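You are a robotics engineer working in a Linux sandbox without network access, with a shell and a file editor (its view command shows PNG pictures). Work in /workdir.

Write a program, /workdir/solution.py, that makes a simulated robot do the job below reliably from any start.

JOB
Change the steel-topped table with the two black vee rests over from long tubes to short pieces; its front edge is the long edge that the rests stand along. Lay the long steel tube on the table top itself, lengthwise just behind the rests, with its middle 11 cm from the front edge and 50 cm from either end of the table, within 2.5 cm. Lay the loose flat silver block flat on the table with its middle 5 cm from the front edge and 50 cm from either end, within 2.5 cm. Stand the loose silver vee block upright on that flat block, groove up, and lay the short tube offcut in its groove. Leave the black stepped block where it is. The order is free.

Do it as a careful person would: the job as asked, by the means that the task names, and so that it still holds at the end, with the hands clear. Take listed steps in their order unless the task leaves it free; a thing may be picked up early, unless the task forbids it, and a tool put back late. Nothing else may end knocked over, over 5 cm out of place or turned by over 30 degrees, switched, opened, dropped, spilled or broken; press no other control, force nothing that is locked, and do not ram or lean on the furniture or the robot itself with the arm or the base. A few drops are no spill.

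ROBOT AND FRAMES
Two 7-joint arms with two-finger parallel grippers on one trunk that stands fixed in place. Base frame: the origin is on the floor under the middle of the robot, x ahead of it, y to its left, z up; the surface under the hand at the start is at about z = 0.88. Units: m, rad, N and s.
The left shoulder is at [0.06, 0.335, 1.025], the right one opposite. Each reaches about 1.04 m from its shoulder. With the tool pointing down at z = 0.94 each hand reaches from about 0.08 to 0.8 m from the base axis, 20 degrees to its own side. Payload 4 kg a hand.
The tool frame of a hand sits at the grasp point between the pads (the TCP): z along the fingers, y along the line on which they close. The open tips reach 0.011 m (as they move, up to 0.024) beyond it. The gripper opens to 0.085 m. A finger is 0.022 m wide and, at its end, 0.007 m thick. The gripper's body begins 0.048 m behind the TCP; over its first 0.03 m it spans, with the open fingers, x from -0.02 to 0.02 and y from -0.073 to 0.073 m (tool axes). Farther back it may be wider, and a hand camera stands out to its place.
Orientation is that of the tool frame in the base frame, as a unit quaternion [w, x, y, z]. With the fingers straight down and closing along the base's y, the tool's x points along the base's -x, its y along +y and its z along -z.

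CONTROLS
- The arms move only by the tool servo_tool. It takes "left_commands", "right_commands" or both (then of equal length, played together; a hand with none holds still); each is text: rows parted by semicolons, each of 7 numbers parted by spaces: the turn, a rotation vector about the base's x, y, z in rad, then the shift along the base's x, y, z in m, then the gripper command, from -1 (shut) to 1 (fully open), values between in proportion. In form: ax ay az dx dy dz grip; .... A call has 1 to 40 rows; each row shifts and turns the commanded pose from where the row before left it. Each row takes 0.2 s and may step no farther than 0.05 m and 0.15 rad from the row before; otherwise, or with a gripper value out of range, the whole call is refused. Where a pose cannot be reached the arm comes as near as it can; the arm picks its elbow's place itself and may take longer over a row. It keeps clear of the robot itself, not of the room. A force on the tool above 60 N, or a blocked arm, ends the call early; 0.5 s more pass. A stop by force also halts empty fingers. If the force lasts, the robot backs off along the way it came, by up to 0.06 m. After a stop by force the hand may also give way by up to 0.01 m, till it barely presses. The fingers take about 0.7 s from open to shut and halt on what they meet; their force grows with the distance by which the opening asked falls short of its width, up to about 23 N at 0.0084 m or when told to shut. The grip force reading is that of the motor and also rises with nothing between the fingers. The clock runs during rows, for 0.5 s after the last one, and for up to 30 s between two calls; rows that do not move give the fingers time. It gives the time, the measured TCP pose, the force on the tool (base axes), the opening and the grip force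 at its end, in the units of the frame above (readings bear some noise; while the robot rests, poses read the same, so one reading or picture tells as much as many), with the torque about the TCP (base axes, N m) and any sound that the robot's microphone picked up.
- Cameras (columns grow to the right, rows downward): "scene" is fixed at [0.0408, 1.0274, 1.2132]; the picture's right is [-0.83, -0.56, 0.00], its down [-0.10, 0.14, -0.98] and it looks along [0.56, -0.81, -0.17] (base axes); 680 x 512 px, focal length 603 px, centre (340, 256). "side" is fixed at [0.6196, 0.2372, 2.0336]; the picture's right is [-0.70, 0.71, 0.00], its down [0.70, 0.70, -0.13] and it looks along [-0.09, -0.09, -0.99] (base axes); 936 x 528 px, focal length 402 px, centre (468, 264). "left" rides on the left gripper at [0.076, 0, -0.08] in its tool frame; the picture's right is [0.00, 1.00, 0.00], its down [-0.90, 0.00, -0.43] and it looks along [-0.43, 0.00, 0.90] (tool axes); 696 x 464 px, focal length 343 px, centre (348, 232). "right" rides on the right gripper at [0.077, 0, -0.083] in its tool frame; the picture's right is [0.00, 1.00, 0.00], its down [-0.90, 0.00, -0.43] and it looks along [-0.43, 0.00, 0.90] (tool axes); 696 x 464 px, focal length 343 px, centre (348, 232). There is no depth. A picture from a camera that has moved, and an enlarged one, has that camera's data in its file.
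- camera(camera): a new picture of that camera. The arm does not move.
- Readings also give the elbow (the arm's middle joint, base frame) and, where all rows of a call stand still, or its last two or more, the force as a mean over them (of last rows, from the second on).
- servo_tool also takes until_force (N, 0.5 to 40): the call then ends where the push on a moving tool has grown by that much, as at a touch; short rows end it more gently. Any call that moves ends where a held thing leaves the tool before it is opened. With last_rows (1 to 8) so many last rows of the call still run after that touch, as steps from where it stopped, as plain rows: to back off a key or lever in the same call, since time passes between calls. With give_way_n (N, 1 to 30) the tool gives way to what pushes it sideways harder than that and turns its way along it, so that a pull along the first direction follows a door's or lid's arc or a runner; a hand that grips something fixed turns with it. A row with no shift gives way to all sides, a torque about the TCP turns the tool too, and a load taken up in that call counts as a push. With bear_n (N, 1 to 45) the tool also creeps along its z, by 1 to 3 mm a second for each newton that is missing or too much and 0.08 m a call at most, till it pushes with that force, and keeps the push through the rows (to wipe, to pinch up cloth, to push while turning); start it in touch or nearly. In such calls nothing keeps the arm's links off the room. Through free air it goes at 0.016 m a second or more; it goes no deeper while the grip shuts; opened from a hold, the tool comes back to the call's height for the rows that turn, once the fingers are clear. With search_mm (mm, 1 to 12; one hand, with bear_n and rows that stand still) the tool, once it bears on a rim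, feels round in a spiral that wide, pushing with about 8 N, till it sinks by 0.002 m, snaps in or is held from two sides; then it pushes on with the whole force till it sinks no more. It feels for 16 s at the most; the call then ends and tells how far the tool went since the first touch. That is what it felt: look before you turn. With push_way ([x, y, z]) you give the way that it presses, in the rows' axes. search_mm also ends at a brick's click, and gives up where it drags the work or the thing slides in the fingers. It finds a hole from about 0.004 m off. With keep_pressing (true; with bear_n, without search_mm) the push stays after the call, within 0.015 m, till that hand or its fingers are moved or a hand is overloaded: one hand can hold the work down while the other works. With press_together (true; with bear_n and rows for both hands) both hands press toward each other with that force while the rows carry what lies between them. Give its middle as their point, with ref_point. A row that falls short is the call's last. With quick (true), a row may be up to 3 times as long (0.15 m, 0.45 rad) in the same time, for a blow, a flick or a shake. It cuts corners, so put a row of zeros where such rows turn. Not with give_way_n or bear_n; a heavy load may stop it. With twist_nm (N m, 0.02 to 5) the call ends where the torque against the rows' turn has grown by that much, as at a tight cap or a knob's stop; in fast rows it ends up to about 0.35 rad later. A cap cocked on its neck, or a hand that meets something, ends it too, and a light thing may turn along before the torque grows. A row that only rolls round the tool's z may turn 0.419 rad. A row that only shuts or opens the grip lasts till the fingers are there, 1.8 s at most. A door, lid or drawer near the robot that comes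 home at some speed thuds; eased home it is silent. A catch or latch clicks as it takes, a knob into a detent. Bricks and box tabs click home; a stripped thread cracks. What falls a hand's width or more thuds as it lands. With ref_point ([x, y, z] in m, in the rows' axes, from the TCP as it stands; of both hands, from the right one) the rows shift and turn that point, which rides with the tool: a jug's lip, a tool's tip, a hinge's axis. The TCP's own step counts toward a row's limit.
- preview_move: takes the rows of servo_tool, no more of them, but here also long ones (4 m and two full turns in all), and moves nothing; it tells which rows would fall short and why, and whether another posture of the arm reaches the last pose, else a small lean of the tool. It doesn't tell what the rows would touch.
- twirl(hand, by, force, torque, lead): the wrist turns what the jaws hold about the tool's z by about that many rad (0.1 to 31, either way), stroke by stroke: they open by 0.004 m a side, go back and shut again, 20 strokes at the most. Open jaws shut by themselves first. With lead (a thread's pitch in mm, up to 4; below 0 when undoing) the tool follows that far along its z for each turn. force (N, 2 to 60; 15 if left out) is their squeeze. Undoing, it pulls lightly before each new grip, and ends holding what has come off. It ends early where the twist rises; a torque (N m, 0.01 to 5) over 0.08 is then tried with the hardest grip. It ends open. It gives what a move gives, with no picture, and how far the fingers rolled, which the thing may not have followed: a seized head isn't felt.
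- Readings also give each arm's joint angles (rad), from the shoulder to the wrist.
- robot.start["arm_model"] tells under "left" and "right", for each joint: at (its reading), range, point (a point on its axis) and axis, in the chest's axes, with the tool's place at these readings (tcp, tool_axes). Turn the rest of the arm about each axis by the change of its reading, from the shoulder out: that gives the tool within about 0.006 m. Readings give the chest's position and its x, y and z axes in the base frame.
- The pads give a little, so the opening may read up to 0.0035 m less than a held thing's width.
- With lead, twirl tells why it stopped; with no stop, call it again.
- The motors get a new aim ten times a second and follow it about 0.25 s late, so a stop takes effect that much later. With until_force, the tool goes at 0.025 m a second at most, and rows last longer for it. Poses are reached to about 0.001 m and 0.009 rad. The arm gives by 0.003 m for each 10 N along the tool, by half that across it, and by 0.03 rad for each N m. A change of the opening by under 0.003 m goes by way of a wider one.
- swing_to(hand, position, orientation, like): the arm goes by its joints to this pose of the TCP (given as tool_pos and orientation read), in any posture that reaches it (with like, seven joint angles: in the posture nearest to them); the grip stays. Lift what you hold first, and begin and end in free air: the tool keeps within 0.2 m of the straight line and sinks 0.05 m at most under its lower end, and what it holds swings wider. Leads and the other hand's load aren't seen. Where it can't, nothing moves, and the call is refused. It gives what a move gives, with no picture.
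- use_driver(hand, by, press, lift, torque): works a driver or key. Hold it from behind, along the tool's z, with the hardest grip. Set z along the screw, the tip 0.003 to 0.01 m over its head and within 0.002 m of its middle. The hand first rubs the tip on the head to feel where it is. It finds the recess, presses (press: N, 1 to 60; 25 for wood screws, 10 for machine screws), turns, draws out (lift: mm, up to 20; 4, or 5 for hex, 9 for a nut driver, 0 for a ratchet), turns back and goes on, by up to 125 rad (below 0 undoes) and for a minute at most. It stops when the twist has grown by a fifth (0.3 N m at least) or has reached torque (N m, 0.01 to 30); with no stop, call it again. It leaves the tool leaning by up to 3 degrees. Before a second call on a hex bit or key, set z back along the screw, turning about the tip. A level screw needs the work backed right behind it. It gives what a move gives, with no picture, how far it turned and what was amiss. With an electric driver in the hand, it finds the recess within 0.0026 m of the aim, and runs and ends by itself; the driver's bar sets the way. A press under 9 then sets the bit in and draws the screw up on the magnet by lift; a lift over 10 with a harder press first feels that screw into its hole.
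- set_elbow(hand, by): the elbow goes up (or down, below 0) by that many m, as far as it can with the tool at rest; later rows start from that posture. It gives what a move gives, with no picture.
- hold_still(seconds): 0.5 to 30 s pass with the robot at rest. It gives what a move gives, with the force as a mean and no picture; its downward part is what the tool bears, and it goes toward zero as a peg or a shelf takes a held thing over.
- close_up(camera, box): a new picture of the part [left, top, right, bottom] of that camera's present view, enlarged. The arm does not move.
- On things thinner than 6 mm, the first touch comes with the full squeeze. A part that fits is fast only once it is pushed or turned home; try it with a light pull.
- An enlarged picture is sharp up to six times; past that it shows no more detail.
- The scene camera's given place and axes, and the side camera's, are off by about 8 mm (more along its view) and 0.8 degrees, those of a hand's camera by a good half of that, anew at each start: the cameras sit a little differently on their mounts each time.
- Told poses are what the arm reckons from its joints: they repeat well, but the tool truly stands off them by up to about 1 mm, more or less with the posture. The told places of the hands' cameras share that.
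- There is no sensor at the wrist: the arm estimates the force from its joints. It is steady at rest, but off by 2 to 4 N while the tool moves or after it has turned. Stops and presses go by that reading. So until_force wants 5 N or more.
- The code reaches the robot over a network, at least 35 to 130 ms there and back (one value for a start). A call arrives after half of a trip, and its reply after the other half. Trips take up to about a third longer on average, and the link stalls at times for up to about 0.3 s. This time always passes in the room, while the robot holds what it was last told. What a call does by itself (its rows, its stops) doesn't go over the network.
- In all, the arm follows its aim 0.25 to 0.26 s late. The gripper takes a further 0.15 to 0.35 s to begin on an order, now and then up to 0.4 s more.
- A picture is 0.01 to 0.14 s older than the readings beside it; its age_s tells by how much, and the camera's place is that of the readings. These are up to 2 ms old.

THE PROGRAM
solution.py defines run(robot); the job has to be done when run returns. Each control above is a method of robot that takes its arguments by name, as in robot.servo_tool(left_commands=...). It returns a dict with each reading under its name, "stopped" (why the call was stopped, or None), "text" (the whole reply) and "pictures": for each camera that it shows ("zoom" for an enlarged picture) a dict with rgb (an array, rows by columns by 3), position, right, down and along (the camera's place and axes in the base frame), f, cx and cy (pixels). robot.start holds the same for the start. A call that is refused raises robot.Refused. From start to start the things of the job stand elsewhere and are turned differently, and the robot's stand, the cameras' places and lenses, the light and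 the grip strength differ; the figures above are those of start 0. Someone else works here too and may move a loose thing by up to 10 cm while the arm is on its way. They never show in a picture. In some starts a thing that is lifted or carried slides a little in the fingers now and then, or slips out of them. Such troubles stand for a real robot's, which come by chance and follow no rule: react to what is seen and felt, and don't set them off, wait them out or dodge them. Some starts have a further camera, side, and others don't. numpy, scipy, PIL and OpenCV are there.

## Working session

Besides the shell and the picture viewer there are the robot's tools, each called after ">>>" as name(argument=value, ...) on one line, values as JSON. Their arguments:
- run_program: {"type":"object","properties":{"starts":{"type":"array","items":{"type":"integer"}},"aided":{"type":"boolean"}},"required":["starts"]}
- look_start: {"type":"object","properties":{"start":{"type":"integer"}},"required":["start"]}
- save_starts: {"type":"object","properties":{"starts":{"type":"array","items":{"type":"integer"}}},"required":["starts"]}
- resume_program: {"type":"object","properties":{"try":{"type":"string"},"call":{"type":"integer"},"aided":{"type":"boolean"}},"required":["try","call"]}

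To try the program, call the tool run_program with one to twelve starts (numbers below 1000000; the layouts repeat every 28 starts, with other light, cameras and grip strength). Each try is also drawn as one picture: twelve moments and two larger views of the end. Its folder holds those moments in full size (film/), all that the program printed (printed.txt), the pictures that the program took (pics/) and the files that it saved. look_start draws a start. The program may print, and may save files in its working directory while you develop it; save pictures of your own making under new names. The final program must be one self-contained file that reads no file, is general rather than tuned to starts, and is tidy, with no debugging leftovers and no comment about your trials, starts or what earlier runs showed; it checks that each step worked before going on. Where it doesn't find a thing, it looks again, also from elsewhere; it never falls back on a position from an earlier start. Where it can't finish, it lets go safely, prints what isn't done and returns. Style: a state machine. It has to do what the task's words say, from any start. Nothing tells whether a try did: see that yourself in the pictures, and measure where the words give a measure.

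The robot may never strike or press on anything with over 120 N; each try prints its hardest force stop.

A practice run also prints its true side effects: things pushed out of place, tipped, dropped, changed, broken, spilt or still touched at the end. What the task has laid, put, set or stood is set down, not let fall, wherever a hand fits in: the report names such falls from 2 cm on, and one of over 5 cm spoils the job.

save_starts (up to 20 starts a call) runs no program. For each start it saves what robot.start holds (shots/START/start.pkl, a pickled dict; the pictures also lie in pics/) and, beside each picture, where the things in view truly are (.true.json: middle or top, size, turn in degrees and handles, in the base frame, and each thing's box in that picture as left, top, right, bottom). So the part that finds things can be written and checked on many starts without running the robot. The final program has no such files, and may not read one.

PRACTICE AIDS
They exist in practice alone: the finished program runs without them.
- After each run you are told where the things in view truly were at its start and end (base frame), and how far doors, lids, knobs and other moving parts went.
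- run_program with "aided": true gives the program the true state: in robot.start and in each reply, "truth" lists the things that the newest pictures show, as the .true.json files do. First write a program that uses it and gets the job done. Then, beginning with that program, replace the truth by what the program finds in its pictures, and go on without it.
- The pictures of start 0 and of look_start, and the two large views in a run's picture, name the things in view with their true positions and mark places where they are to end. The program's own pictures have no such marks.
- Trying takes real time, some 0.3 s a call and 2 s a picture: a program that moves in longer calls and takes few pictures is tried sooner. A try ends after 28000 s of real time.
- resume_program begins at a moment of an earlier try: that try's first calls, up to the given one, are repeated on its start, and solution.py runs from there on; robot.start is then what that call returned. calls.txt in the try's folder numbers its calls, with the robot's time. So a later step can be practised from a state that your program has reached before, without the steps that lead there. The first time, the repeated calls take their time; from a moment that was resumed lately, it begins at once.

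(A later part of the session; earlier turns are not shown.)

```bash
cd /workdir && cat src/a_geometry.py src/b_models.py
```

```text
"""Change the fixture table over from long tubes to short pieces.

One arm does the work and sees with its hand camera. The table and the parts are found by
matching their outlines to the edges in several pictures; grasps and paths are checked against a
box model of the hand and the table. `Changeover` at the end of the file is the state machine.
"""
import itertools
from collections import Counter
from dataclasses import dataclass
from enum import Enum, auto
from functools import cached_property, lru_cache

import cv2
import numpy as np
from scipy.spatial.transform import Rotation

X, Y, Z = np.eye(3)
DEG = np.pi / 180


# ---------------------------------------------------------------------------- geometry

def turn(vector):
    return Rotation.from_rotvec(vector).as_matrix()


def turn_between(start, end):
    return Rotation.from_matrix(end @ start.T).as_rotvec()


def length(vector):
    return np.linalg.norm(vector, axis=-1)


def unit(vector):
    return vector / np.maximum(length(vector), 1e-12)[..., None]


def wrap(angle):
    return (angle + np.pi) % (2 * np.pi) - np.pi


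def bearing(vector):
    return np.arctan2(vector[1], vector[0])


def lattice(*axes):
    return np.stack(np.meshgrid(*axes, indexing="ij"), -1).reshape(-1, len(axes))


class Pose:
    """A rigid transform; calling it maps points from its frame into the parent frame."""

    def __init__(self, R=np.eye(3), p=(0, 0, 0)):
        self.R, self.p = np.asarray(R, float), np.asarray(p, float)

    def __call__(self, points):
        return np.asarray(points) @ self.R.T + self.p

    def __matmul__(self, other):
        return Pose(self.R @ other.R, self(other.p))

    def inv(self):
        return Pose(self.R.T, -self.p @ self.R)

    def shifted(self, shift):
        return Pose(self.R, self.p + shift)

    def nudged(self, twist):
        """Shift by twist[:3] and turn by twist[3:] about the own origin, in the parent's axes."""
        return Pose(turn(twist[3:]) @ self.R, self.p + twist[:3])

    def twist_to(self, other):
        return np.r_[other.p - self.p, turn_between(self.R, other.R)]


class Solid:
    """Boxes (x0, x1, y0, y1, z0, z1) in a common frame."""

    def __init__(self, boxes, pose=Pose()):
        boxes = np.array(boxes, float).reshape(-1, 3, 2)
        self.low, self.high, self.pose = boxes.min(2), boxes.max(2), pose

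    def _outside(self, points, limit):
        """Yield, for each box near the points, how far they are outside it along its axes."""
        local = self.pose.R.T @ (points - self.pose.p).T
        near = ((self.low < local.max(1) + limit) & (self.high > local.min(1) - limit)).all(1)
        for low, high in zip(self.low[near, :, None], self.high[near, :, None]):
            yield np.maximum(low - local, local - high)

    def distance(self, points, limit=0.04):
        """Least signed distance of the points from the boxes, up to a limit."""
        least = limit
        for outside in self._outside(points, limit):
            depth = outside.max(0).min()
            if depth < least:
                least = depth if depth < 0 else min(least, length(np.maximum(outside, 0).T).min())
        return least

    def contains(self, points, margin):
        inside = np.zeros(len(points), bool)
        for outside in self._outside(points, margin):
            inside |= length(np.maximum(outside, 0).T) < margin
        return inside

    def hides(self, points, eye):
        """Whether a box stands between each point and the eye."""
        inverse = self.pose.inv()
        eye = inverse(eye)
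        rays = (inverse(points) - eye)[:, None] + 1e-12
        a, b = (self.low + 0.001 - eye) / rays, (self.high - 0.001 - eye) / rays
        enter, leave = np.minimum(a, b).max(2), np.maximum(a, b).min(2)
        return ((enter < leave) & (enter < 0.99) & (enter > 0)).any(1)

    def corners(self):
        return [self.pose(lattice(*zip(low, high))) for low, high in zip(self.low, self.high)]

    def surface(self, spacing):
        points = []
        for low, high in zip(self.low, self.high):
            counts = np.ceil((high - low) / spacing).astype(int) + 1
            grid = lattice(*map(np.linspace, low, high, counts))
            points.append(grid[((grid == low) | (grid == high)).any(1)])
        return self.pose(np.vstack(points))


def grooved(box, depth):
    """Boxes that fill, in steps, a box with a right-angled groove along the x of its top."""
    x0, x1, y0, y1, z0, z1 = box
    return [(x0, x1, (y0 + y1) / 2 + sign * inner, side, z0, z1 - depth + inner)
            for sign, side in ((-1, y0), (1, y1)) for inner in np.linspace(0, depth, 9)]


def clearance(points, solids):
    return min(solid.distance(points) for solid in solids)


class Outline:
    """Sample points on the edges of a shape.

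    A sample is (point, tangent, normals of the two faces that meet there, number of these faces
    that must face the eye, swell). A swell moves the point from the axis of a round body to its
    silhouette.
    """

    def __init__(self, samples):
        self.points, self.tangents, self.normals, self.needed, self.swell = (
            np.array(column, float) for column in zip(*samples))

    def facing(self, eye):
        sight = unit(eye - self.points)
        shown = (np.einsum("nkj,nj->nk", self.normals, sight) > 0.12).sum(1) >= self.needed
        across = np.cross(self.tangents, sight)
        shown &= length(across) > 0.4
        points = self.points + self.swell[:, None] * unit(across)
        return points[shown], self.tangents[shown]


def edge(start, end, spacing, normals=(Z, Z), needed=0, swell=0.0):
    start, span = np.array(start, float), np.subtract(end, start)
    count = int(round(length(span) / spacing))
    return [(start + span * (i + 0.5) / count, unit(span), normals, needed, swell)
            for i in range(count)]


def prism_edges(x0, x1, profile, spacing):
    """Edges of a counter-clockwise (y, z) profile drawn out along x."""
    corners = np.c_[np.zeros(len(profile)), profile]
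    sides = np.roll(corners, -1, 0) - corners
    normals = unit(np.cross(sides, X))
    samples = []
    for i, corner in enumerate(corners):
        needed = 1 if np.cross(sides[i - 1], sides[i])[0] > 0 else 2
        samples += edge(corner + x0 * X, corner + x1 * X, spacing, normals[[i - 1, i]], needed)
        for x, end in ((x0, -X), (x1, X)):
            start = corner + x * X
            samples += edge(start, start + sides[i], spacing, (end, normals[i]), 1)
    return samples


def box_edges(box, spacing):
    x0, x1, y0, y1, z0, z1 = box
    return prism_edges(x0, x1, [(y0, z0), (y1, z0), (y1, z1), (y0, z1)], spacing)


def tube_edges(half, radius, bore, spacing):
    samples = []
    for side in (-1, 1):
        samples += edge(-half * X, half * X, spacing, swell=side * radius)
        end = side * X
        for angle in np.arange(0, 360, 20) * DEG:
            out = np.cos(angle) * Y + np.sin(angle) * Z
            samples.append((half * end + radius * out, np.cross(X, out), (end, out), 1, 0))
            samples.append((half * end + bore * out, np.cross(X, out), (0.4 * end,) * 2, 1, 0))
    return samples


# ---------------------------------------------------------------------------- the table
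# Table frame: origin on the top at the middle of the front edge, x along that edge, y into the
# table, z up.

NOMINAL_TABLE_HEIGHT = 0.88
TABLE_TOP = (-0.5, 0.5, 0.0, 0.45, -0.06, 0.0)
STRIP_DEPTH = 0.15  # loose things can only lie in front of the fixtures
REST_X, REST_Y, REST_HALF_WIDTH, REST_HEIGHT, REST_SEAT = 0.2, 0.06, 0.025, 0.04, 0.0387
GROOVE_DEPTH = 0.019
RESTS, REST_PLATES = (
    [(x - half, x + half, REST_Y - REST_HALF_WIDTH, REST_Y + REST_HALF_WIDTH, 0, height)
     for x in (-REST_X, REST_X)] for half, height in ((0.02, REST_HEIGHT), (0.032, 0.003)))
STATIONS = [box for x in (-0.35, -0.08, 0.17, 0.37)
            for box in ((x - 0.05, x + 0.05, 0.1505, 0.3, 0, 0.019),
                        (x - 0.025, x + 0.025, 0.1605, 0.2, 0.02, 0.079))]
FEET = [(-0.245, -0.195, 0.17, 0.23, 0, 0.008), (0.255, 0.305, 0.14, 0.2, 0, 0.008),
        (0.418, 0.487, 0.105, 0.19, 0, 0.019),
        (0.04, 0.06, 0.11, 0.15, 0, 0.019), (-0.44, -0.42, 0.12, 0.16, 0, 0.019)]  # slide rails
UPRIGHTS = [
    (0.427, 0.478, 0.117, 0.167, 0, 0.148), (0.446, 0.458, 0.088, 0.12, 0.098, 0.112),  # end stop
    (0.028, 0.085, 0.145, 0.21, 0, 0.15), (0.04, 0.06, 0.111, 0.15, 0.075, 0.097),  # middle slide
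    (-0.452, -0.395, 0.152, 0.21, 0, 0.175), (-0.44, -0.42, 0.118, 0.16, 0.095, 0.12),  # end slide
    (0.257, 0.301, 0.185, 0.21, 0, 0.14), (0.269, 0.289, 0.13, 0.19, 0.1, 0.128),  # sensors
    (-0.228, -0.208, 0.15, 0.21, 0.1, 0.128),
    (-0.5, 0.5, 0.21, 0.45, 0, 0.21), (-0.8, 0.8, 0.42, 0.6, 0, 1.2)]  # rear clamps and fence
PLATES = REST_PLATES + STATIONS + FEET
FIXTURES = ([step for rest in RESTS for step in grooved(rest, GROOVE_DEPTH)] + PLATES
            + [np.add(box, (-0.002, 0.002) * 3) for box in UPRIGHTS])
TABLE_OUTLINE = Outline(
    edge((-0.5, 0.0015, 0), (0.5, 0.0015, 0), 0.008)
    + [sample for x in (-0.498, 0.498) for sample in edge((x, 0, 0), (x, 0.2, 0), 0.008)]
    + [sample for box in RESTS + PLATES for sample in box_edges(box, 0.012)
       if sample[0][1] < 0.21])


# ---------------------------------------------------------------------------- the hand

FULL_OPENING = 0.0853
PAD_HALF_WIDTH, PAD_LENGTH = 0.011, 0.0375
CAMERA_PLACE = (0.076, 0, -0.08)
HAND_BODY = [(-0.03, 0.03, -0.04, 0.04, -0.09, -0.06), (-0.041, 0.041, -0.041, 0.041, -0.25, -0.09),
             (-0.054, -0.04, -0.018, 0.018, -0.115, -0.074),
             (0.04, 0.096, -0.022, 0.022, -0.115, -0.072), (0.04, 0.082, -0.045, 0.045, -0.157, -0.133)]


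def tip_reach(opening):
    """How far the finger tips stand beyond the TCP; they swing on an arc as they close."""
    return np.sqrt(0.057 ** 2 - (opening / 2 - 0.006) ** 2) - 0.033


def finger_boxes(opening):
    inner, tip = opening / 2, tip_reach(opening)
    links = [(0.011, inner, inner + 0.007, tip - 0.007, tip),
             (0.011, inner, inner + 0.012, tip - 0.036, tip - 0.007),
             (0.014, inner, inner + 0.02, tip - 0.044, tip - 0.036),
             (0.02, inner - 0.004, inner + 0.034, tip - 0.06, tip - 0.044),
             (0.022, 0.0, max(inner + 0.034, 0.054 + 0.45 * inner), -0.09, -0.044)]
    return [(-half, half, side * y0, side * y1, z0, z1)
            for half, y0, y1, z0, z1 in links for side in (-1, 1)]


@lru_cache(maxsize=None)
def hand_points(opening):
    fingers = finger_boxes(opening)
    return np.vstack([Solid(fingers[:4]).surface(0.0045), Solid(fingers[4:]).surface(0.011),
                      Solid(HAND_BODY).surface(0.016)])


def hand_axes(heading, lean=0.0):
    """Fingers down with the camera toward `heading`, then the tips swung that way by `lean`."""
    return turn(heading * Z) @ np.diag([1.0, -1, -1]) @ turn(lean * Y)


def heading_and_swing(axes):
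    """Split a tool orientation into a turn about the vertical and a swing away from it."""
    _, _, z, w = Rotation.from_matrix(axes @ hand_axes(0)).as_quat()
    heading = wrap(2 * np.arctan2(z, w))
    return heading, Rotation.from_matrix(hand_axes(heading).T @ axes).as_rotvec()


def pad_outline(opening):
    """The bright side faces of the two pads, which the hand camera always sees."""
    inner, tip, samples = opening / 2, tip_reach(opening), []
    for side in (-1, 1):
        corners = [(PAD_HALF_WIDTH, side * (inner + y), tip - back) for y, back in
                   ((0.0014, 0.0029), (0.0066, 0.0029), (0.0066, 0.0371), (0.0014, 0.0371))]
        for start, end in zip(corners, corners[1:] + corners[:1]):
            samples += edge(start, end, 0.0012 if start[2] == end[2] else 0.003)
    return Outline(samples)


# ---------------------------------------------------------------------------- the loose parts
# Part frames: origin at the middle, x along the length (the groove, the bore), z up.

@dataclass(eq=False)
class Part:
    name: str
    half: np.ndarray
    weight: float
    outline: Outline
    boxes: list
    stances: list  # (orientation, turn after which it looks the same); the usual one comes first
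    is_round: bool = False

    def solid(self, pose):
        return Solid(self.boxes, pose)

    @cached_property
    def points(self):
        return Solid(self.boxes).surface(max(0.008, self.half[0] / 20))

    def apart(self, pose, other):
        """About how far its points move from one pose to the other."""
        twist = pose.twist_to(other)
        return length(twist[:3]) + length(twist[3:]) * self.half[0]

    def drop(self, axes):
        """Height of the middle above the lowest point."""
        if self.is_round:
            return abs(axes[2, 0]) * self.half[0] + length(axes[2, 1:]) * self.half[1]
        return np.abs(axes[2]) @ self.half


UPRIGHT, ON_SIDE, ON_END, OVERTURNED = (turn(v * DEG) for v in (0 * X, 90 * X, 90 * Y, 180 * X))
TUBE_RADIUS = 0.0125


def tube_part(name, half, spacing, stances):
    slabs = [(-half, half, -y, y, -z, z) for y, z in
             (TUBE_RADIUS * np.array([np.cos(a * DEG), np.sin(a * DEG)]) for a in (15, 45, 75))]
    outline = Outline(tube_edges(half, TUBE_RADIUS, 0.0098, spacing))
    return Part(name, np.array([half, TUBE_RADIUS, TUBE_RADIUS]), 34 * half, outline, slabs,
                stances, True)


def flat_part():
    x, y, z = half = np.array([0.0375, 0.025, 0.0125])
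    box = (-x, x, -y, y, -z, z)
    return Part("flat block", half, 7.2, Outline(box_edges(box, 0.005)), [box],
                [(UPRIGHT, 180), (ON_SIDE, 180), (ON_END, 180)])


def vee_part():
    x, y, z = half = np.array([0.0275, 0.025, 0.0225])
    side = [(y, -z), (y, z), (0.02, z), (0.0015, z - 0.0185)]
    profile = side + [(-a, b) for a, b in reversed(side)]
    boxes = grooved((-x, x, -y, y, -z, z), GROOVE_DEPTH)
    return Part("vee block", half, 7.9, Outline(prism_edges(-x, x, profile, 0.006)), boxes,
                [(UPRIGHT, 180), (ON_SIDE, 360), (ON_END, 360), (OVERTURNED, 180)])


def stepped_part():
    x, y, z = half = np.array([0.0125, 0.03, 0.025])
    steps = [(y - 0.012 * i, y - 0.012 * (i + 1), z - 0.01 * i) for i in range(5)]
    profile = [(-y, -z), (y, -z)] + [(a, top) for *ends, top in steps for a in ends]
    return Part("stepped block", half, 3.5, Outline(prism_edges(-x, x, profile, 0.006)),
                [(-x, x, a, b, -z, top) for a, b, top in steps], [(UPRIGHT, 360)])


TUBE = tube_part("long tube", 0.31, 0.008, [(UPRIGHT, 180)])
OFFCUT = tube_part("tube offcut", 0.026, 0.004, [(UPRIGHT, 180), (ON_END, 1)])
FLAT, VEE, STEPPED = flat_part(), vee_part(), stepped_part()
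GROOVE_SEAT = VEE.half[2] - GROOVE_DEPTH + TUBE_RADIUS * np.sqrt(2)
```

```bash
cd /workdir && cat src/c_vision.py
```

```text
# ---------------------------------------------------------------------------- seeing

DIRECTIONS, NOISE_LEVEL = 12, 5


def edge_kernel(angle):
    """A derivative across the direction of an edge, averaged along it."""
    y, x = np.mgrid[-6:7, -6:7]
    across, along = x * np.cos(angle) + y * np.sin(angle), y * np.cos(angle) - x * np.sin(angle)
    kernel = across * np.exp(-0.5 * (across / 0.9) ** 2 - 0.5 * (along / 2.5) ** 2)
    return (kernel / (kernel * across).sum()).astype(np.float32)


class View:
    """One picture with its camera, reduced to thin edges sorted by direction."""

    def __init__(self, picture, tool=None, opening=None):
        axes = np.column_stack([picture["right"], picture["down"], picture["along"]])
        self.told = Pose(Rotation.from_matrix(axes).as_matrix(), picture["position"])
        self.pose, self.tool, self.opening = self.told, tool, opening
        self.f, self.centre = picture["f"], np.array([picture["cx"], picture["cy"]]) - 0.5
        self.rgb = np.ascontiguousarray(picture["rgb"], np.uint8)
        self.size = np.array(self.rgb.shape[1::-1])
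        self.clear = np.pad(np.ones(self.size[::-1] - 8, np.uint8), 4)
        self.slopes = self._slopes()
        self._responses = {}

    def _slopes(self):
        """Edge strength for each direction, scaled by the picture's noise."""
        logs = np.log(self.rgb.astype(np.float32) + 30)
        image = np.dstack([logs.mean(2), logs[..., 0] - logs[..., 2]])
        slopes = np.stack([length(cv2.filter2D(image, -1, edge_kernel(i * np.pi / DIRECTIONS)))
                           for i in range(DIRECTIONS)])
        slopes *= np.clip((slopes / (slopes.max(0) + 1e-9) - 0.6) / 0.25, 0, 1)
        noise = max(1.6 * np.percentile(slopes.max(0), 35), 0.004)
        return np.minimum(slopes * (NOISE_LEVEL / noise) + 0.5, 255).astype(np.uint8)

    def correct(self, mount_error):
        """Apply the camera's mounting error and blank out the fingers."""
        self.pose = self.told @ mount_error
        fingers = Solid(finger_boxes(self.opening), self.pose.inv() @ self.tool)
        for corners in fingers.corners():
            hull = cv2.convexHull(self.pixels(corners).astype(np.int32))
            cv2.fillConvexPoly(self.clear, hull, 0)
            cv2.polylines(self.clear, [hull], True, 0, 7)
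        self._responses.clear()

    def pixels(self, points):
        return points[..., :2] / np.maximum(points[..., 2:], 0.01) * self.f + self.centre

    def cell(self, pixels):
        index = np.clip(pixels + 0.5, 0, self.size - 1).astype(np.intp)
        return index[..., 1], index[..., 0]

    def flat_index(self, x, y, z, direction=0):
        """Where points of the camera's frame fall in the flattened response to one direction."""
        scale = np.float32(self.f) / np.maximum(z, np.float32(0.01))
        width, height = self.size.tolist()
        column, row = (np.clip(side * scale + (centre + 0.5), 0, size - 1).astype(np.int32)
                       for side, centre, size in zip((x, y), self.centre.tolist(), (width, height)))
        return row * width + column + np.int32(direction * width * height)

    def shows(self, point):
        return (np.abs(self.pixels(self.pose.inv()(point)) / self.size - 0.5) < 0.5).all()

    def on_level(self, pixels, height):
        rays = np.c_[(pixels - self.centre) / self.f, np.ones(len(pixels))] @ self.pose.R.T
        return self.pose.p + rays * (height - self.pose.p[2]) / np.minimum(rays[:, 2:], -1e-3)

    def draw(self, points, tangents):
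        """Pixels, normals and direction numbers of edge samples given in the camera's frame."""
        pixels = self.pixels(points)
        along = unit(self.pixels(points + 1e-4 * tangents) - pixels)
        normals = along[:, ::-1] * (1, -1)
        directions = np.round(bearing(normals.T) * DIRECTIONS / np.pi).astype(int) % DIRECTIONS
        return pixels, normals, directions

    def response(self, spread):
        """How much an edge within `spread` pixels stands out from the clutter around it."""
        if spread not in self._responses:
            disc = cv2.getStructuringElement(cv2.MORPH_ELLIPSE, (2 * spread + 1,) * 2)
            layers = []
            for i, slope in enumerate(self.slopes / np.float32(NOISE_LEVEL)):
                angle = i * np.pi / DIRECTIONS
                step = np.round([np.sin(angle), np.cos(angle)]).astype(int)
                crest = slope >= np.maximum(*(np.roll(slope, s, (0, 1)) for s in (step, -step)))
                layer = cv2.dilate(crest * self.clear * slope ** 2 / (slope ** 2 + 2), disc)
                layer = cv2.GaussianBlur(layer, (0, 0), 0.6 * spread)
                layer -= 0.6 * cv2.blur(layer, (8 * spread + 9,) * 2)
                layers.append((100 * layer).astype(np.int8))
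            self._responses[spread] = np.stack(layers)
        return self._responses[spread]

    def nearest_edges(self, pixels, normals, directions, reach):
        """Offset along each normal to the best edge within reach, and how distinct it is."""
        steps = np.arange(-np.ceil(reach) - 1, np.ceil(reach) + 2)
        spots = np.round(pixels[:, None] + steps[:, None] * normals[:, None])
        offsets = ((spots - pixels[:, None]) * normals[:, None]).sum(2)
        profile = self.slopes[(directions[:, None], *self.cell(spots))] / NOISE_LEVEL
        middle = profile[:, 1:-1]
        crest = (middle >= profile[:, :-2]) & (middle >= profile[:, 2:])
        distinct = crest * middle ** 2 / (middle ** 2 + 1)
        merit = distinct * middle ** 0.25 * np.exp(-(steps[1:-1] / reach) ** 2)
        rows, best = np.arange(len(pixels)), merit.argmax(1)
        around = rows[:, None], best[:, None] + np.arange(3)
        weights = profile[around] ** 2 + 1e-9
        return (offsets[around] * weights).sum(1) / weights.sum(1), distinct[rows, best]


def sweep(view, outline, pose, shifts, spread):
    """Edge response of an outline at a pose for each of many shifts, all in the camera's frame."""
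    points, tangents = outline.facing(pose.inv().p)
    points = pose(points)
    directions = view.draw(points, tangents @ pose.R.T)[2]
    spots = np.float32(points.T)[:, :, None] + np.float32(shifts.T).copy()[:, None]
    return view.response(spread).take(view.flat_index(*spots, directions[:, None])).mean(0)


def best_shift(views, outline, pose, shifts, spread):
    """The highest response over all views, and the shifted pose that gives it."""
    scores = sum(sweep(view, outline, view.pose.inv() @ pose, shifts @ view.pose.R, spread)
                 for view in views)
    return scores.max(), pose.shifted(shifts[scores.argmax()])


def ranked(guesses):
    return [pose for _, pose in sorted(guesses, key=lambda guess: -guess[0])]


@dataclass
class Match:
    """The visible samples of an outline in one view, with the edges found beside them."""
    points: np.ndarray
    tangents: np.ndarray
    pixels: np.ndarray
    normals: np.ndarray
    misses: np.ndarray
    distinct: np.ndarray
    reach: float
    share: float


def match(view, outline, pose, reach, solids=()):
    """Pair an outline, posed in the camera's frame, with the edges within `reach` metres."""
    points, tangents = outline.facing(pose.inv().p)
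    placed = pose(points)
    pixels, normals, directions = view.draw(placed, tangents @ pose.R.T)
    shown = (view.clear[view.cell(pixels)] > 0) & (placed[:, 2] > 0.03)
    for solid in solids:
        shown &= ~solid.hides(view.pose(placed), view.pose.p)
    if shown.sum() < 8:
        return None
    reach = max(reach * view.f / np.median(placed[shown, 2]), 2.0)
    found = view.nearest_edges(pixels[shown], normals[shown], directions[shown], reach)
    return Match(points[shown], tangents[shown], pixels[shown], normals[shown], *found, reach,
                 shown.mean())


class Fit:
    """How well the matches of an outline bear it out."""

    def __init__(self, pairs):
        hits = np.hstack([[]] + [p.distinct * np.exp(-1.5 * (p.misses / p.reach) ** 2) for p in pairs])
        sides = np.hstack([[]] + [np.abs(pair.tangents[:, 0]) for pair in pairs]) > 0.9
        self.seen = sum(pair.share for pair in pairs)  # in whole views of the outline
        self.overall = hits.sum() / max(len(hits), 1)  # the share that lies on edges
        self.both_ways = 2 / sum(  # the same, but low unless its sides and its ends both do
            (group.sum() + 3) / (hits[group].sum() + 2 * self.overall + 1e-6)
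            for group in (sides, ~sides))


def align(views, outline, place, spreads, reaches, solids=()):
    """Fit the parameters of place(parameters, view), the outline's pose in each camera's frame.

    `spreads` are the parameters' expected sizes. Returns the parameters and their Fit.
    """
    values, prior = np.zeros(len(spreads)), np.diag(1 / np.square(spreads))
    for reach in reaches:
        rows = []
        for view in views:
            pair = match(view, outline, place(values, view), reach, solids)
            if pair:
                moved = [view.pixels(place(values + step, view)(pair.points)) - pair.pixels
                         for step in 1e-5 * np.eye(len(values))]
                rates = (np.array(moved) * pair.normals).sum(2).T / 1e-5
                rows.append(np.c_[np.c_[rates, pair.misses] / (0.4 * pair.reach), pair.distinct])
        if not rows:
            break
        rows = np.vstack(rows)
        rates, misses, distinct = rows[:, :-2], rows[:, -2], rows[:, -1]
        step = np.zeros(len(values))
        for softness in (4, 1, 1, 1):
            weighted = rates.T * distinct / (1 + (misses - rates @ step) ** 2 / softness) ** 2
            step = np.linalg.solve(weighted @ rates + prior, weighted @ misses - prior @ values)
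        values = values + step
    pairs = [match(view, outline, place(values, view), 0.0016, solids) for view in views]
    return values, Fit([pair for pair in pairs if pair])


def find_camera_shift(views):
    """How far the hand camera sits off its told place, from where the pads appear."""
    outline = pad_outline(np.mean([view.opening for view in views]))
    steps = np.arange(-0.024, 0.0241, 0.001)
    layers = [lattice(steps, steps, [depth]) for depth in np.arange(-0.036, 0.0361, 0.002)]
    scores = [sum(sweep(view, outline, view.told.inv() @ view.tool, -shifts, 2) for view in views)
              for shifts in layers]
    rough = np.vstack(layers)[np.argmax(scores)]
    fine, fit = align(
        views, outline, lambda x, view: (view.told.inv() @ view.tool).shifted(-rough - x),
        [0.003] * 3, (0.0012, 0.0008, 0.0006))
    return rough + fine, fit.overall


def table_guesses(views):
    """Take each long straight line for the table's front edge and slide the table along it."""
    slides, guesses = np.arange(-0.5, 0.5, 0.008), []
    shifts = lattice(slides, (-0.008, 0, 0.008), [0])
    lines = []
    for view in views:
        edges = cv2.Canny(cv2.GaussianBlur(view.rgb, (0, 0), 1.2), 30, 70) * view.clear
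        found = cv2.HoughLinesP(edges, 1, DEG / 2, 60, minLineLength=90, maxLineGap=8)
        for ends in () if found is None else found.reshape(-1, 2, 2):
            start, end = view.on_level(ends, NOMINAL_TABLE_HEIGHT)
            if 0.1 < length(end - start) < 1.1 and length((start + end)[:2] / 2) < 1.3:
                lines.append((length(ends[1] - ends[0]), (start + end) / 2, bearing(end - start)))
    for _, middle, heading in sorted(lines, key=lambda line: -line[0])[:40]:
        for flip in (0, np.pi):
            pose = Pose(turn((heading + flip) * Z), middle)
            if pose.inv().p[1] < 0.2:
                guesses.append(best_shift(views, TABLE_OUTLINE, pose, shifts @ pose.R.T, 4))
    return ranked(guesses)[:8]


def find_table(views):
    """The table's pose and the quality of its fit."""
    best, freedom = (None, 0.0), np.eye(6)[[0, 1, 2, 5]]
    for guess in table_guesses(views):
        values, fit = align(
            views, TABLE_OUTLINE, lambda x, view: view.pose.inv() @ guess.nudged(x @ freedom),
            (0.02, 0.02, 0.003, 0.05), (0.012, 0.008, 0.006, 0.004, 0.003),
            [Solid(FIXTURES, guess)])
        if fit.seen > 0.2 and fit.overall > best[1]:
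            best = guess.nudged(values @ freedom), fit.overall
    return best


def refine_table(views, table, shift):
    """Fit the table together with the camera's tilt on its mount, keeping the pads in place."""
    pads = views[0].told.inv()(views[0].tool.p) - shift
    freedom, steps = np.eye(6)[[0, 1, 2, 5]], np.arange(-0.027, 0.028, 0.003)
    shifts = lattice(steps, steps, (-0.005, 0, 0.005))
    table = ranked(best_shift(views, TABLE_OUTLINE, table @ Pose(turn(yaw * Z)), shifts, 3)
                   for yaw in np.arange(-1.2, 1.3, 0.3) * DEG)[0]

    def mount(values):
        tilt = turn(values[4:])
        return Pose(tilt, shift + pads - tilt @ pads)

    values, fit = align(
        views, TABLE_OUTLINE,
        lambda x, view: (view.told @ mount(x)).inv() @ table.nudged(x[:4] @ freedom),
        (0.02, 0.02, 0.005, 0.05, 0.003, 0.003, 0.003),
        (0.006, 0.005, 0.004, 0.003, 0.003, 0.002, 0.002, 0.002), [Solid(FIXTURES, table)])
    return table.nudged(values[:4] @ freedom), mount(values), fit.overall


@dataclass
class Sighting:
    pose: Pose
    quality: float
    seen: float


IN_SPACE = np.diag([0.01] * 3 + [0.3] * 3)
ON_PLANE = IN_SPACE[[0, 1, 5]]


def refine_part(part, views, guess, solids, freedom=ON_PLANE, reaches=(0.004, 0.003, 0.002),
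                ends_hidden=False):
    """Fit a part near a guess; each row of `freedom` is a twist that it may have undergone."""
    values, fit = align(
        views, part.outline, lambda x, view: view.pose.inv() @ guess.nudged(x @ freedom),
        np.ones(len(freedom)), reaches, solids)
    quality = fit.overall if ends_hidden or part is TUBE else fit.both_ways
    return Sighting(guess.nudged(values @ freedom), quality, fit.seen)


class EdgeGrid:
    """The edge responses of several views, gathered at grid points above a patch of the table."""

    STEP, MARGIN, COARSE, TAKEN = 0.0025, 20, 8, np.int16(-9999)

    def __init__(self, views, table, patch, height):
        self.views, self.table = views, table
        x, y = (np.arange(low / self.STEP - self.MARGIN, high / self.STEP + self.MARGIN)
                for low, high in (patch[:2], patch[2:]))
        z = np.arange(-1, height / self.STEP + 3)
        self.points = table(lattice(z, y, x)[:, ::-1] * self.STEP).reshape(len(z), len(y), -1, 3)
        self.cells = [view.flat_index(*np.moveaxis(view.pose.inv()(self.points), -1, 0))
                      for view in views]
        self.layers = {}

    def layer(self, heading):
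        """The mean response to edges that run along a heading, given as three small integers."""
        heading = max(heading, tuple(-value for value in heading))
        if heading not in self.layers:
            depth, rows, columns = self.points.shape[:3]
            coarse = self.points[depth // 3, ::self.COARSE, ::self.COARSE]
            nearest = np.ix_(np.arange(rows) // self.COARSE, np.arange(columns) // self.COARSE)
            total = np.zeros((depth, rows, columns), np.int16)
            for view, cells in zip(self.views, self.cells):
                directions = view.draw(view.pose.inv()(coarse.reshape(-1, 3)),
                                       self.table.R @ heading @ view.pose.R)[2]
                starts = directions.reshape(coarse.shape[:2])[nearest] * view.size.prod()
                total += view.response(3).take(cells + starts)
            self.layers[heading] = (total // len(self.views)).astype(np.int8)
        return self.layers[heading]

    def peaks(self, part, orientations, rise, solids):
        """Yield the best few (score, pose) of each orientation, up to `rise` above the table."""
        inner = self.points[:, self.MARGIN:-self.MARGIN, self.MARGIN:-self.MARGIN]
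        eye = np.mean([view.pose.p for view in self.views], 0) - inner.mean((0, 1, 2))
        taken = np.any([solid.contains(inner.reshape(-1, 3), part.half.min() - 0.004)
                        for solid in solids], 0)
        penalty = self.TAKEN * taken.reshape(inner.shape[:3])
        for axes in orientations:
            points, tangents = part.outline.facing(eye @ self.table.R @ axes)
            level = part.drop(axes) / self.STEP + 1
            lowest = round(level)
            corners = np.round(points @ axes.T / self.STEP + (self.MARGIN, self.MARGIN, level))
            depth = min(round(rise / self.STEP) + 1, len(inner) - int(corners[:, 2].max()))
            scores = penalty[lowest:lowest + depth].copy()
            _, rows, columns = scores.shape
            headings = np.round(3.7 * tangents @ axes.T).astype(int).tolist()
            for (x, y, z), heading in zip(corners.astype(int).tolist(), map(tuple, headings)):
                scores += self.layer(heading)[z:z + depth, y:y + rows, x:x + columns]
            for _ in range(3):
                z, y, x = np.unravel_index(scores.argmax(), scores.shape)
                yield (scores[z, y, x] * len(self.views) ** 0.25 / len(points),
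                       Pose(self.table.R @ axes, inner[z, y, x] + level * self.STEP * Z))
                scores[:, max(y - 4, 0):y + 5, max(x - 20, 0):x + 21] = self.TAKEN


def standing(stances):
    return [turn(yaw * DEG * Z) @ axes for axes, period in stances for yaw in range(0, period, 6)]


def tumbled(part):
    """Orientations that cover, about every 11 degrees, all ways in which the part can lie."""
    rolls = [0] if part.is_round else np.arange(0, 360 if part is VEE else 180, 11.25)
    return [turn(yaw * Z) @ turn(pitch * Y) @ turn(roll * DEG * X)
            for pitch in np.linspace(0, 90, 9) * DEG
            for yaw in np.arange(0, 2 * np.pi if pitch else np.pi, 11.25 * DEG / np.cos(pitch))
            for roll in rolls]


def search_part(part, views, table, span, solids, stances=None):
    """Sightings of a part on a span of the front strip, the best first.

    With `stances` it stands on the table in one of them; without, it may lie on or lean against
    other things in any way.
    """
    if stances:
        orientations, rise, height = standing(stances), 0, 2 * max(part.drop(s[0]) for s in stances)
        freedom, reaches, count = ON_PLANE, (0.004, 0.003, 0.002), 8
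    else:
        orientations, rise, height = tumbled(part), 0.07 if part is OFFCUT else 0.042, 0.105
        freedom, reaches, count = IN_SPACE, (0.005, 0.004, 0.003, 0.003, 0.002, 0.002), 30

    def is_free(pose, shrink):
        return clearance(pose(shrink * part.points), solids) > -0.002

    sightings, cuts = [], np.linspace(*span, int(np.ceil((span[1] - span[0]) / 0.17)) + 1)
    for ends in zip(cuts, cuts[1:]):
        showing = [view for view in views if view.shows(table((np.mean(ends), REST_Y, 0)))]
        if not showing:
            continue
        grid, tried = EdgeGrid(showing, table, (*ends, 0, STRIP_DEPTH), height), []
        for pose in ranked(grid.peaks(part, orientations, rise, solids))[:20 * count]:
            if (len(tried) < count and all(part.apart(pose, other) > 0.007 for other in tried)
                    and is_free(pose, 0.7)):
                tried.append(pose)
                sightings.append(refine_part(part, views, pose, solids, freedom, reaches))
    return ranked((s.quality, s) for s in sightings if s.seen > 1 and is_free(s.pose, 0.8))


def search_tube(views, table, solids, askew):
    """Sightings of the long tube, which can only lie about lengthwise, the best first."""
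    yaws, pitches = (np.arange(-15, 15.1, 0.75), range(-5, 6)) if askew else (range(-2, 3), [0])
    orientations = [turn(yaw * Z) @ turn(pitch * Y) for yaw, pitch in lattice(yaws, pitches) * DEG]
    guesses, sightings = [], []
    for lane in np.array_split(np.arange(0.006, STRIP_DEPTH, 0.003), 4):
        across = lattice([0], lane, np.arange(0, 0.042, 0.0044)) @ table.R.T
        guesses += ranked(best_shift(views, TUBE.outline, table @ Pose(axes, TUBE.drop(axes) * Z),
                                     across, 3) for axes in orientations)[:3]
    for guess in guesses:
        freedom, reaches = tube_freedom(guess, 0.01), (0.006, 0.005, 0.004, 0.003, 0.002, 0.002)
        line = refine_part(TUBE, views, guess, solids, freedom[1:], reaches).pose
        along = np.outer(np.arange(-0.15, 0.151, 0.002), line.R[:, 0])
        guess = best_shift(views, TUBE.outline, line, along, 3)[1]
        sightings.append(refine_part(TUBE, views, guess, solids, freedom, reaches[2:]))
    return ranked((s.quality, s) for s in sightings
                  if s.seen > 0.6 and (table.inv()(s.pose.p)[1:] > (0.003, 0.008)).all())


def tube_freedom(pose, size):
    """All twists but a roll about the own axis."""
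    return np.kron(np.eye(2), pose.R.T)[[0, 1, 2, 4, 5]] * size


def confirm_tube(views, expected, solids):
    return refine_part(TUBE, views, expected, solids, tube_freedom(expected, 0.002),
                       (0.006, 0.004, 0.003, 0.002))


def confirm_part(part, views, expected, solids):
    """Sighting of a small part on the level and close to the place where it is expected."""
    steps = np.arange(-0.018, 0.0181, 0.0015)
    guess = ranked(best_shift(views, part.outline, expected.nudged(np.r_[0, 0, 0, yaw * Z]),
                              lattice(steps, steps, [0]), 3)
                   for yaw in np.arange(-12, 13, 4) * DEG)[0]
    return max((refine_part(part, views, pose, solids) for pose in (expected, guess)),
               key=lambda s: s.quality - 5 * length(s.pose.p - expected.p))


def confirm_in_groove(views, seat, solids):
    """Sighting of the offcut lying somewhere along a groove."""
    along, across = seat.R.T[:2]
    guess = best_shift(views, OFFCUT.outline, seat, np.outer(np.arange(-20, 21) * 0.001, along), 2)[1]
    freedom = np.array([np.r_[0.004 * along, 0, 0, 0], np.r_[0.0005 * across, 0, 0, 0],
                        np.r_[0.0005 * Z, 0, 0, 0], np.r_[0, 0, 0, 0.01 * Z]])
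    return max((refine_part(OFFCUT, views, pose, solids, freedom) for pose in (seat, guess)),
               key=lambda s: s.quality - 5 * length(s.pose.p - seat.p))


def find_in_hand(part, view, expected):
    """Sighting of a held part, which can slide along the pads and pivot between them."""
    x, y, z = view.tool.R.T
    freedom = np.array([np.r_[0.004 * x, 0, 0, 0], np.r_[0.0003 * y, 0, 0, 0],
                        np.r_[0.004 * z, 0, 0, 0], np.r_[0, 0, 0, 0.1 * y]])
    pivots = np.arange(-32, 33, 4) * DEG
    if part.is_round and abs(y @ expected.R[:, 0]) > 0.9:
        freedom, pivots = freedom[:3], [0]
    level = unit(np.cross(y, Z))
    steps = lattice(np.arange(-0.009, 0.0091, 0.001), np.arange(-0.006, 0.0251, 0.001))
    shifts = steps @ np.array([level, np.cross(y, level)])
    guesses = ranked(best_shift([view], part.outline, expected.nudged(np.r_[0, 0, 0, pivot * y]),
                                shifts, 4) for pivot in pivots)
    sightings = [refine_part(part, [view], guess, (), freedom, (0.003, 0.002, 0.0015), True)
                 for guess in [expected] + guesses[:4]]
    return max(sightings, key=lambda s: s.quality - 4 * part.apart(s.pose, expected))
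```

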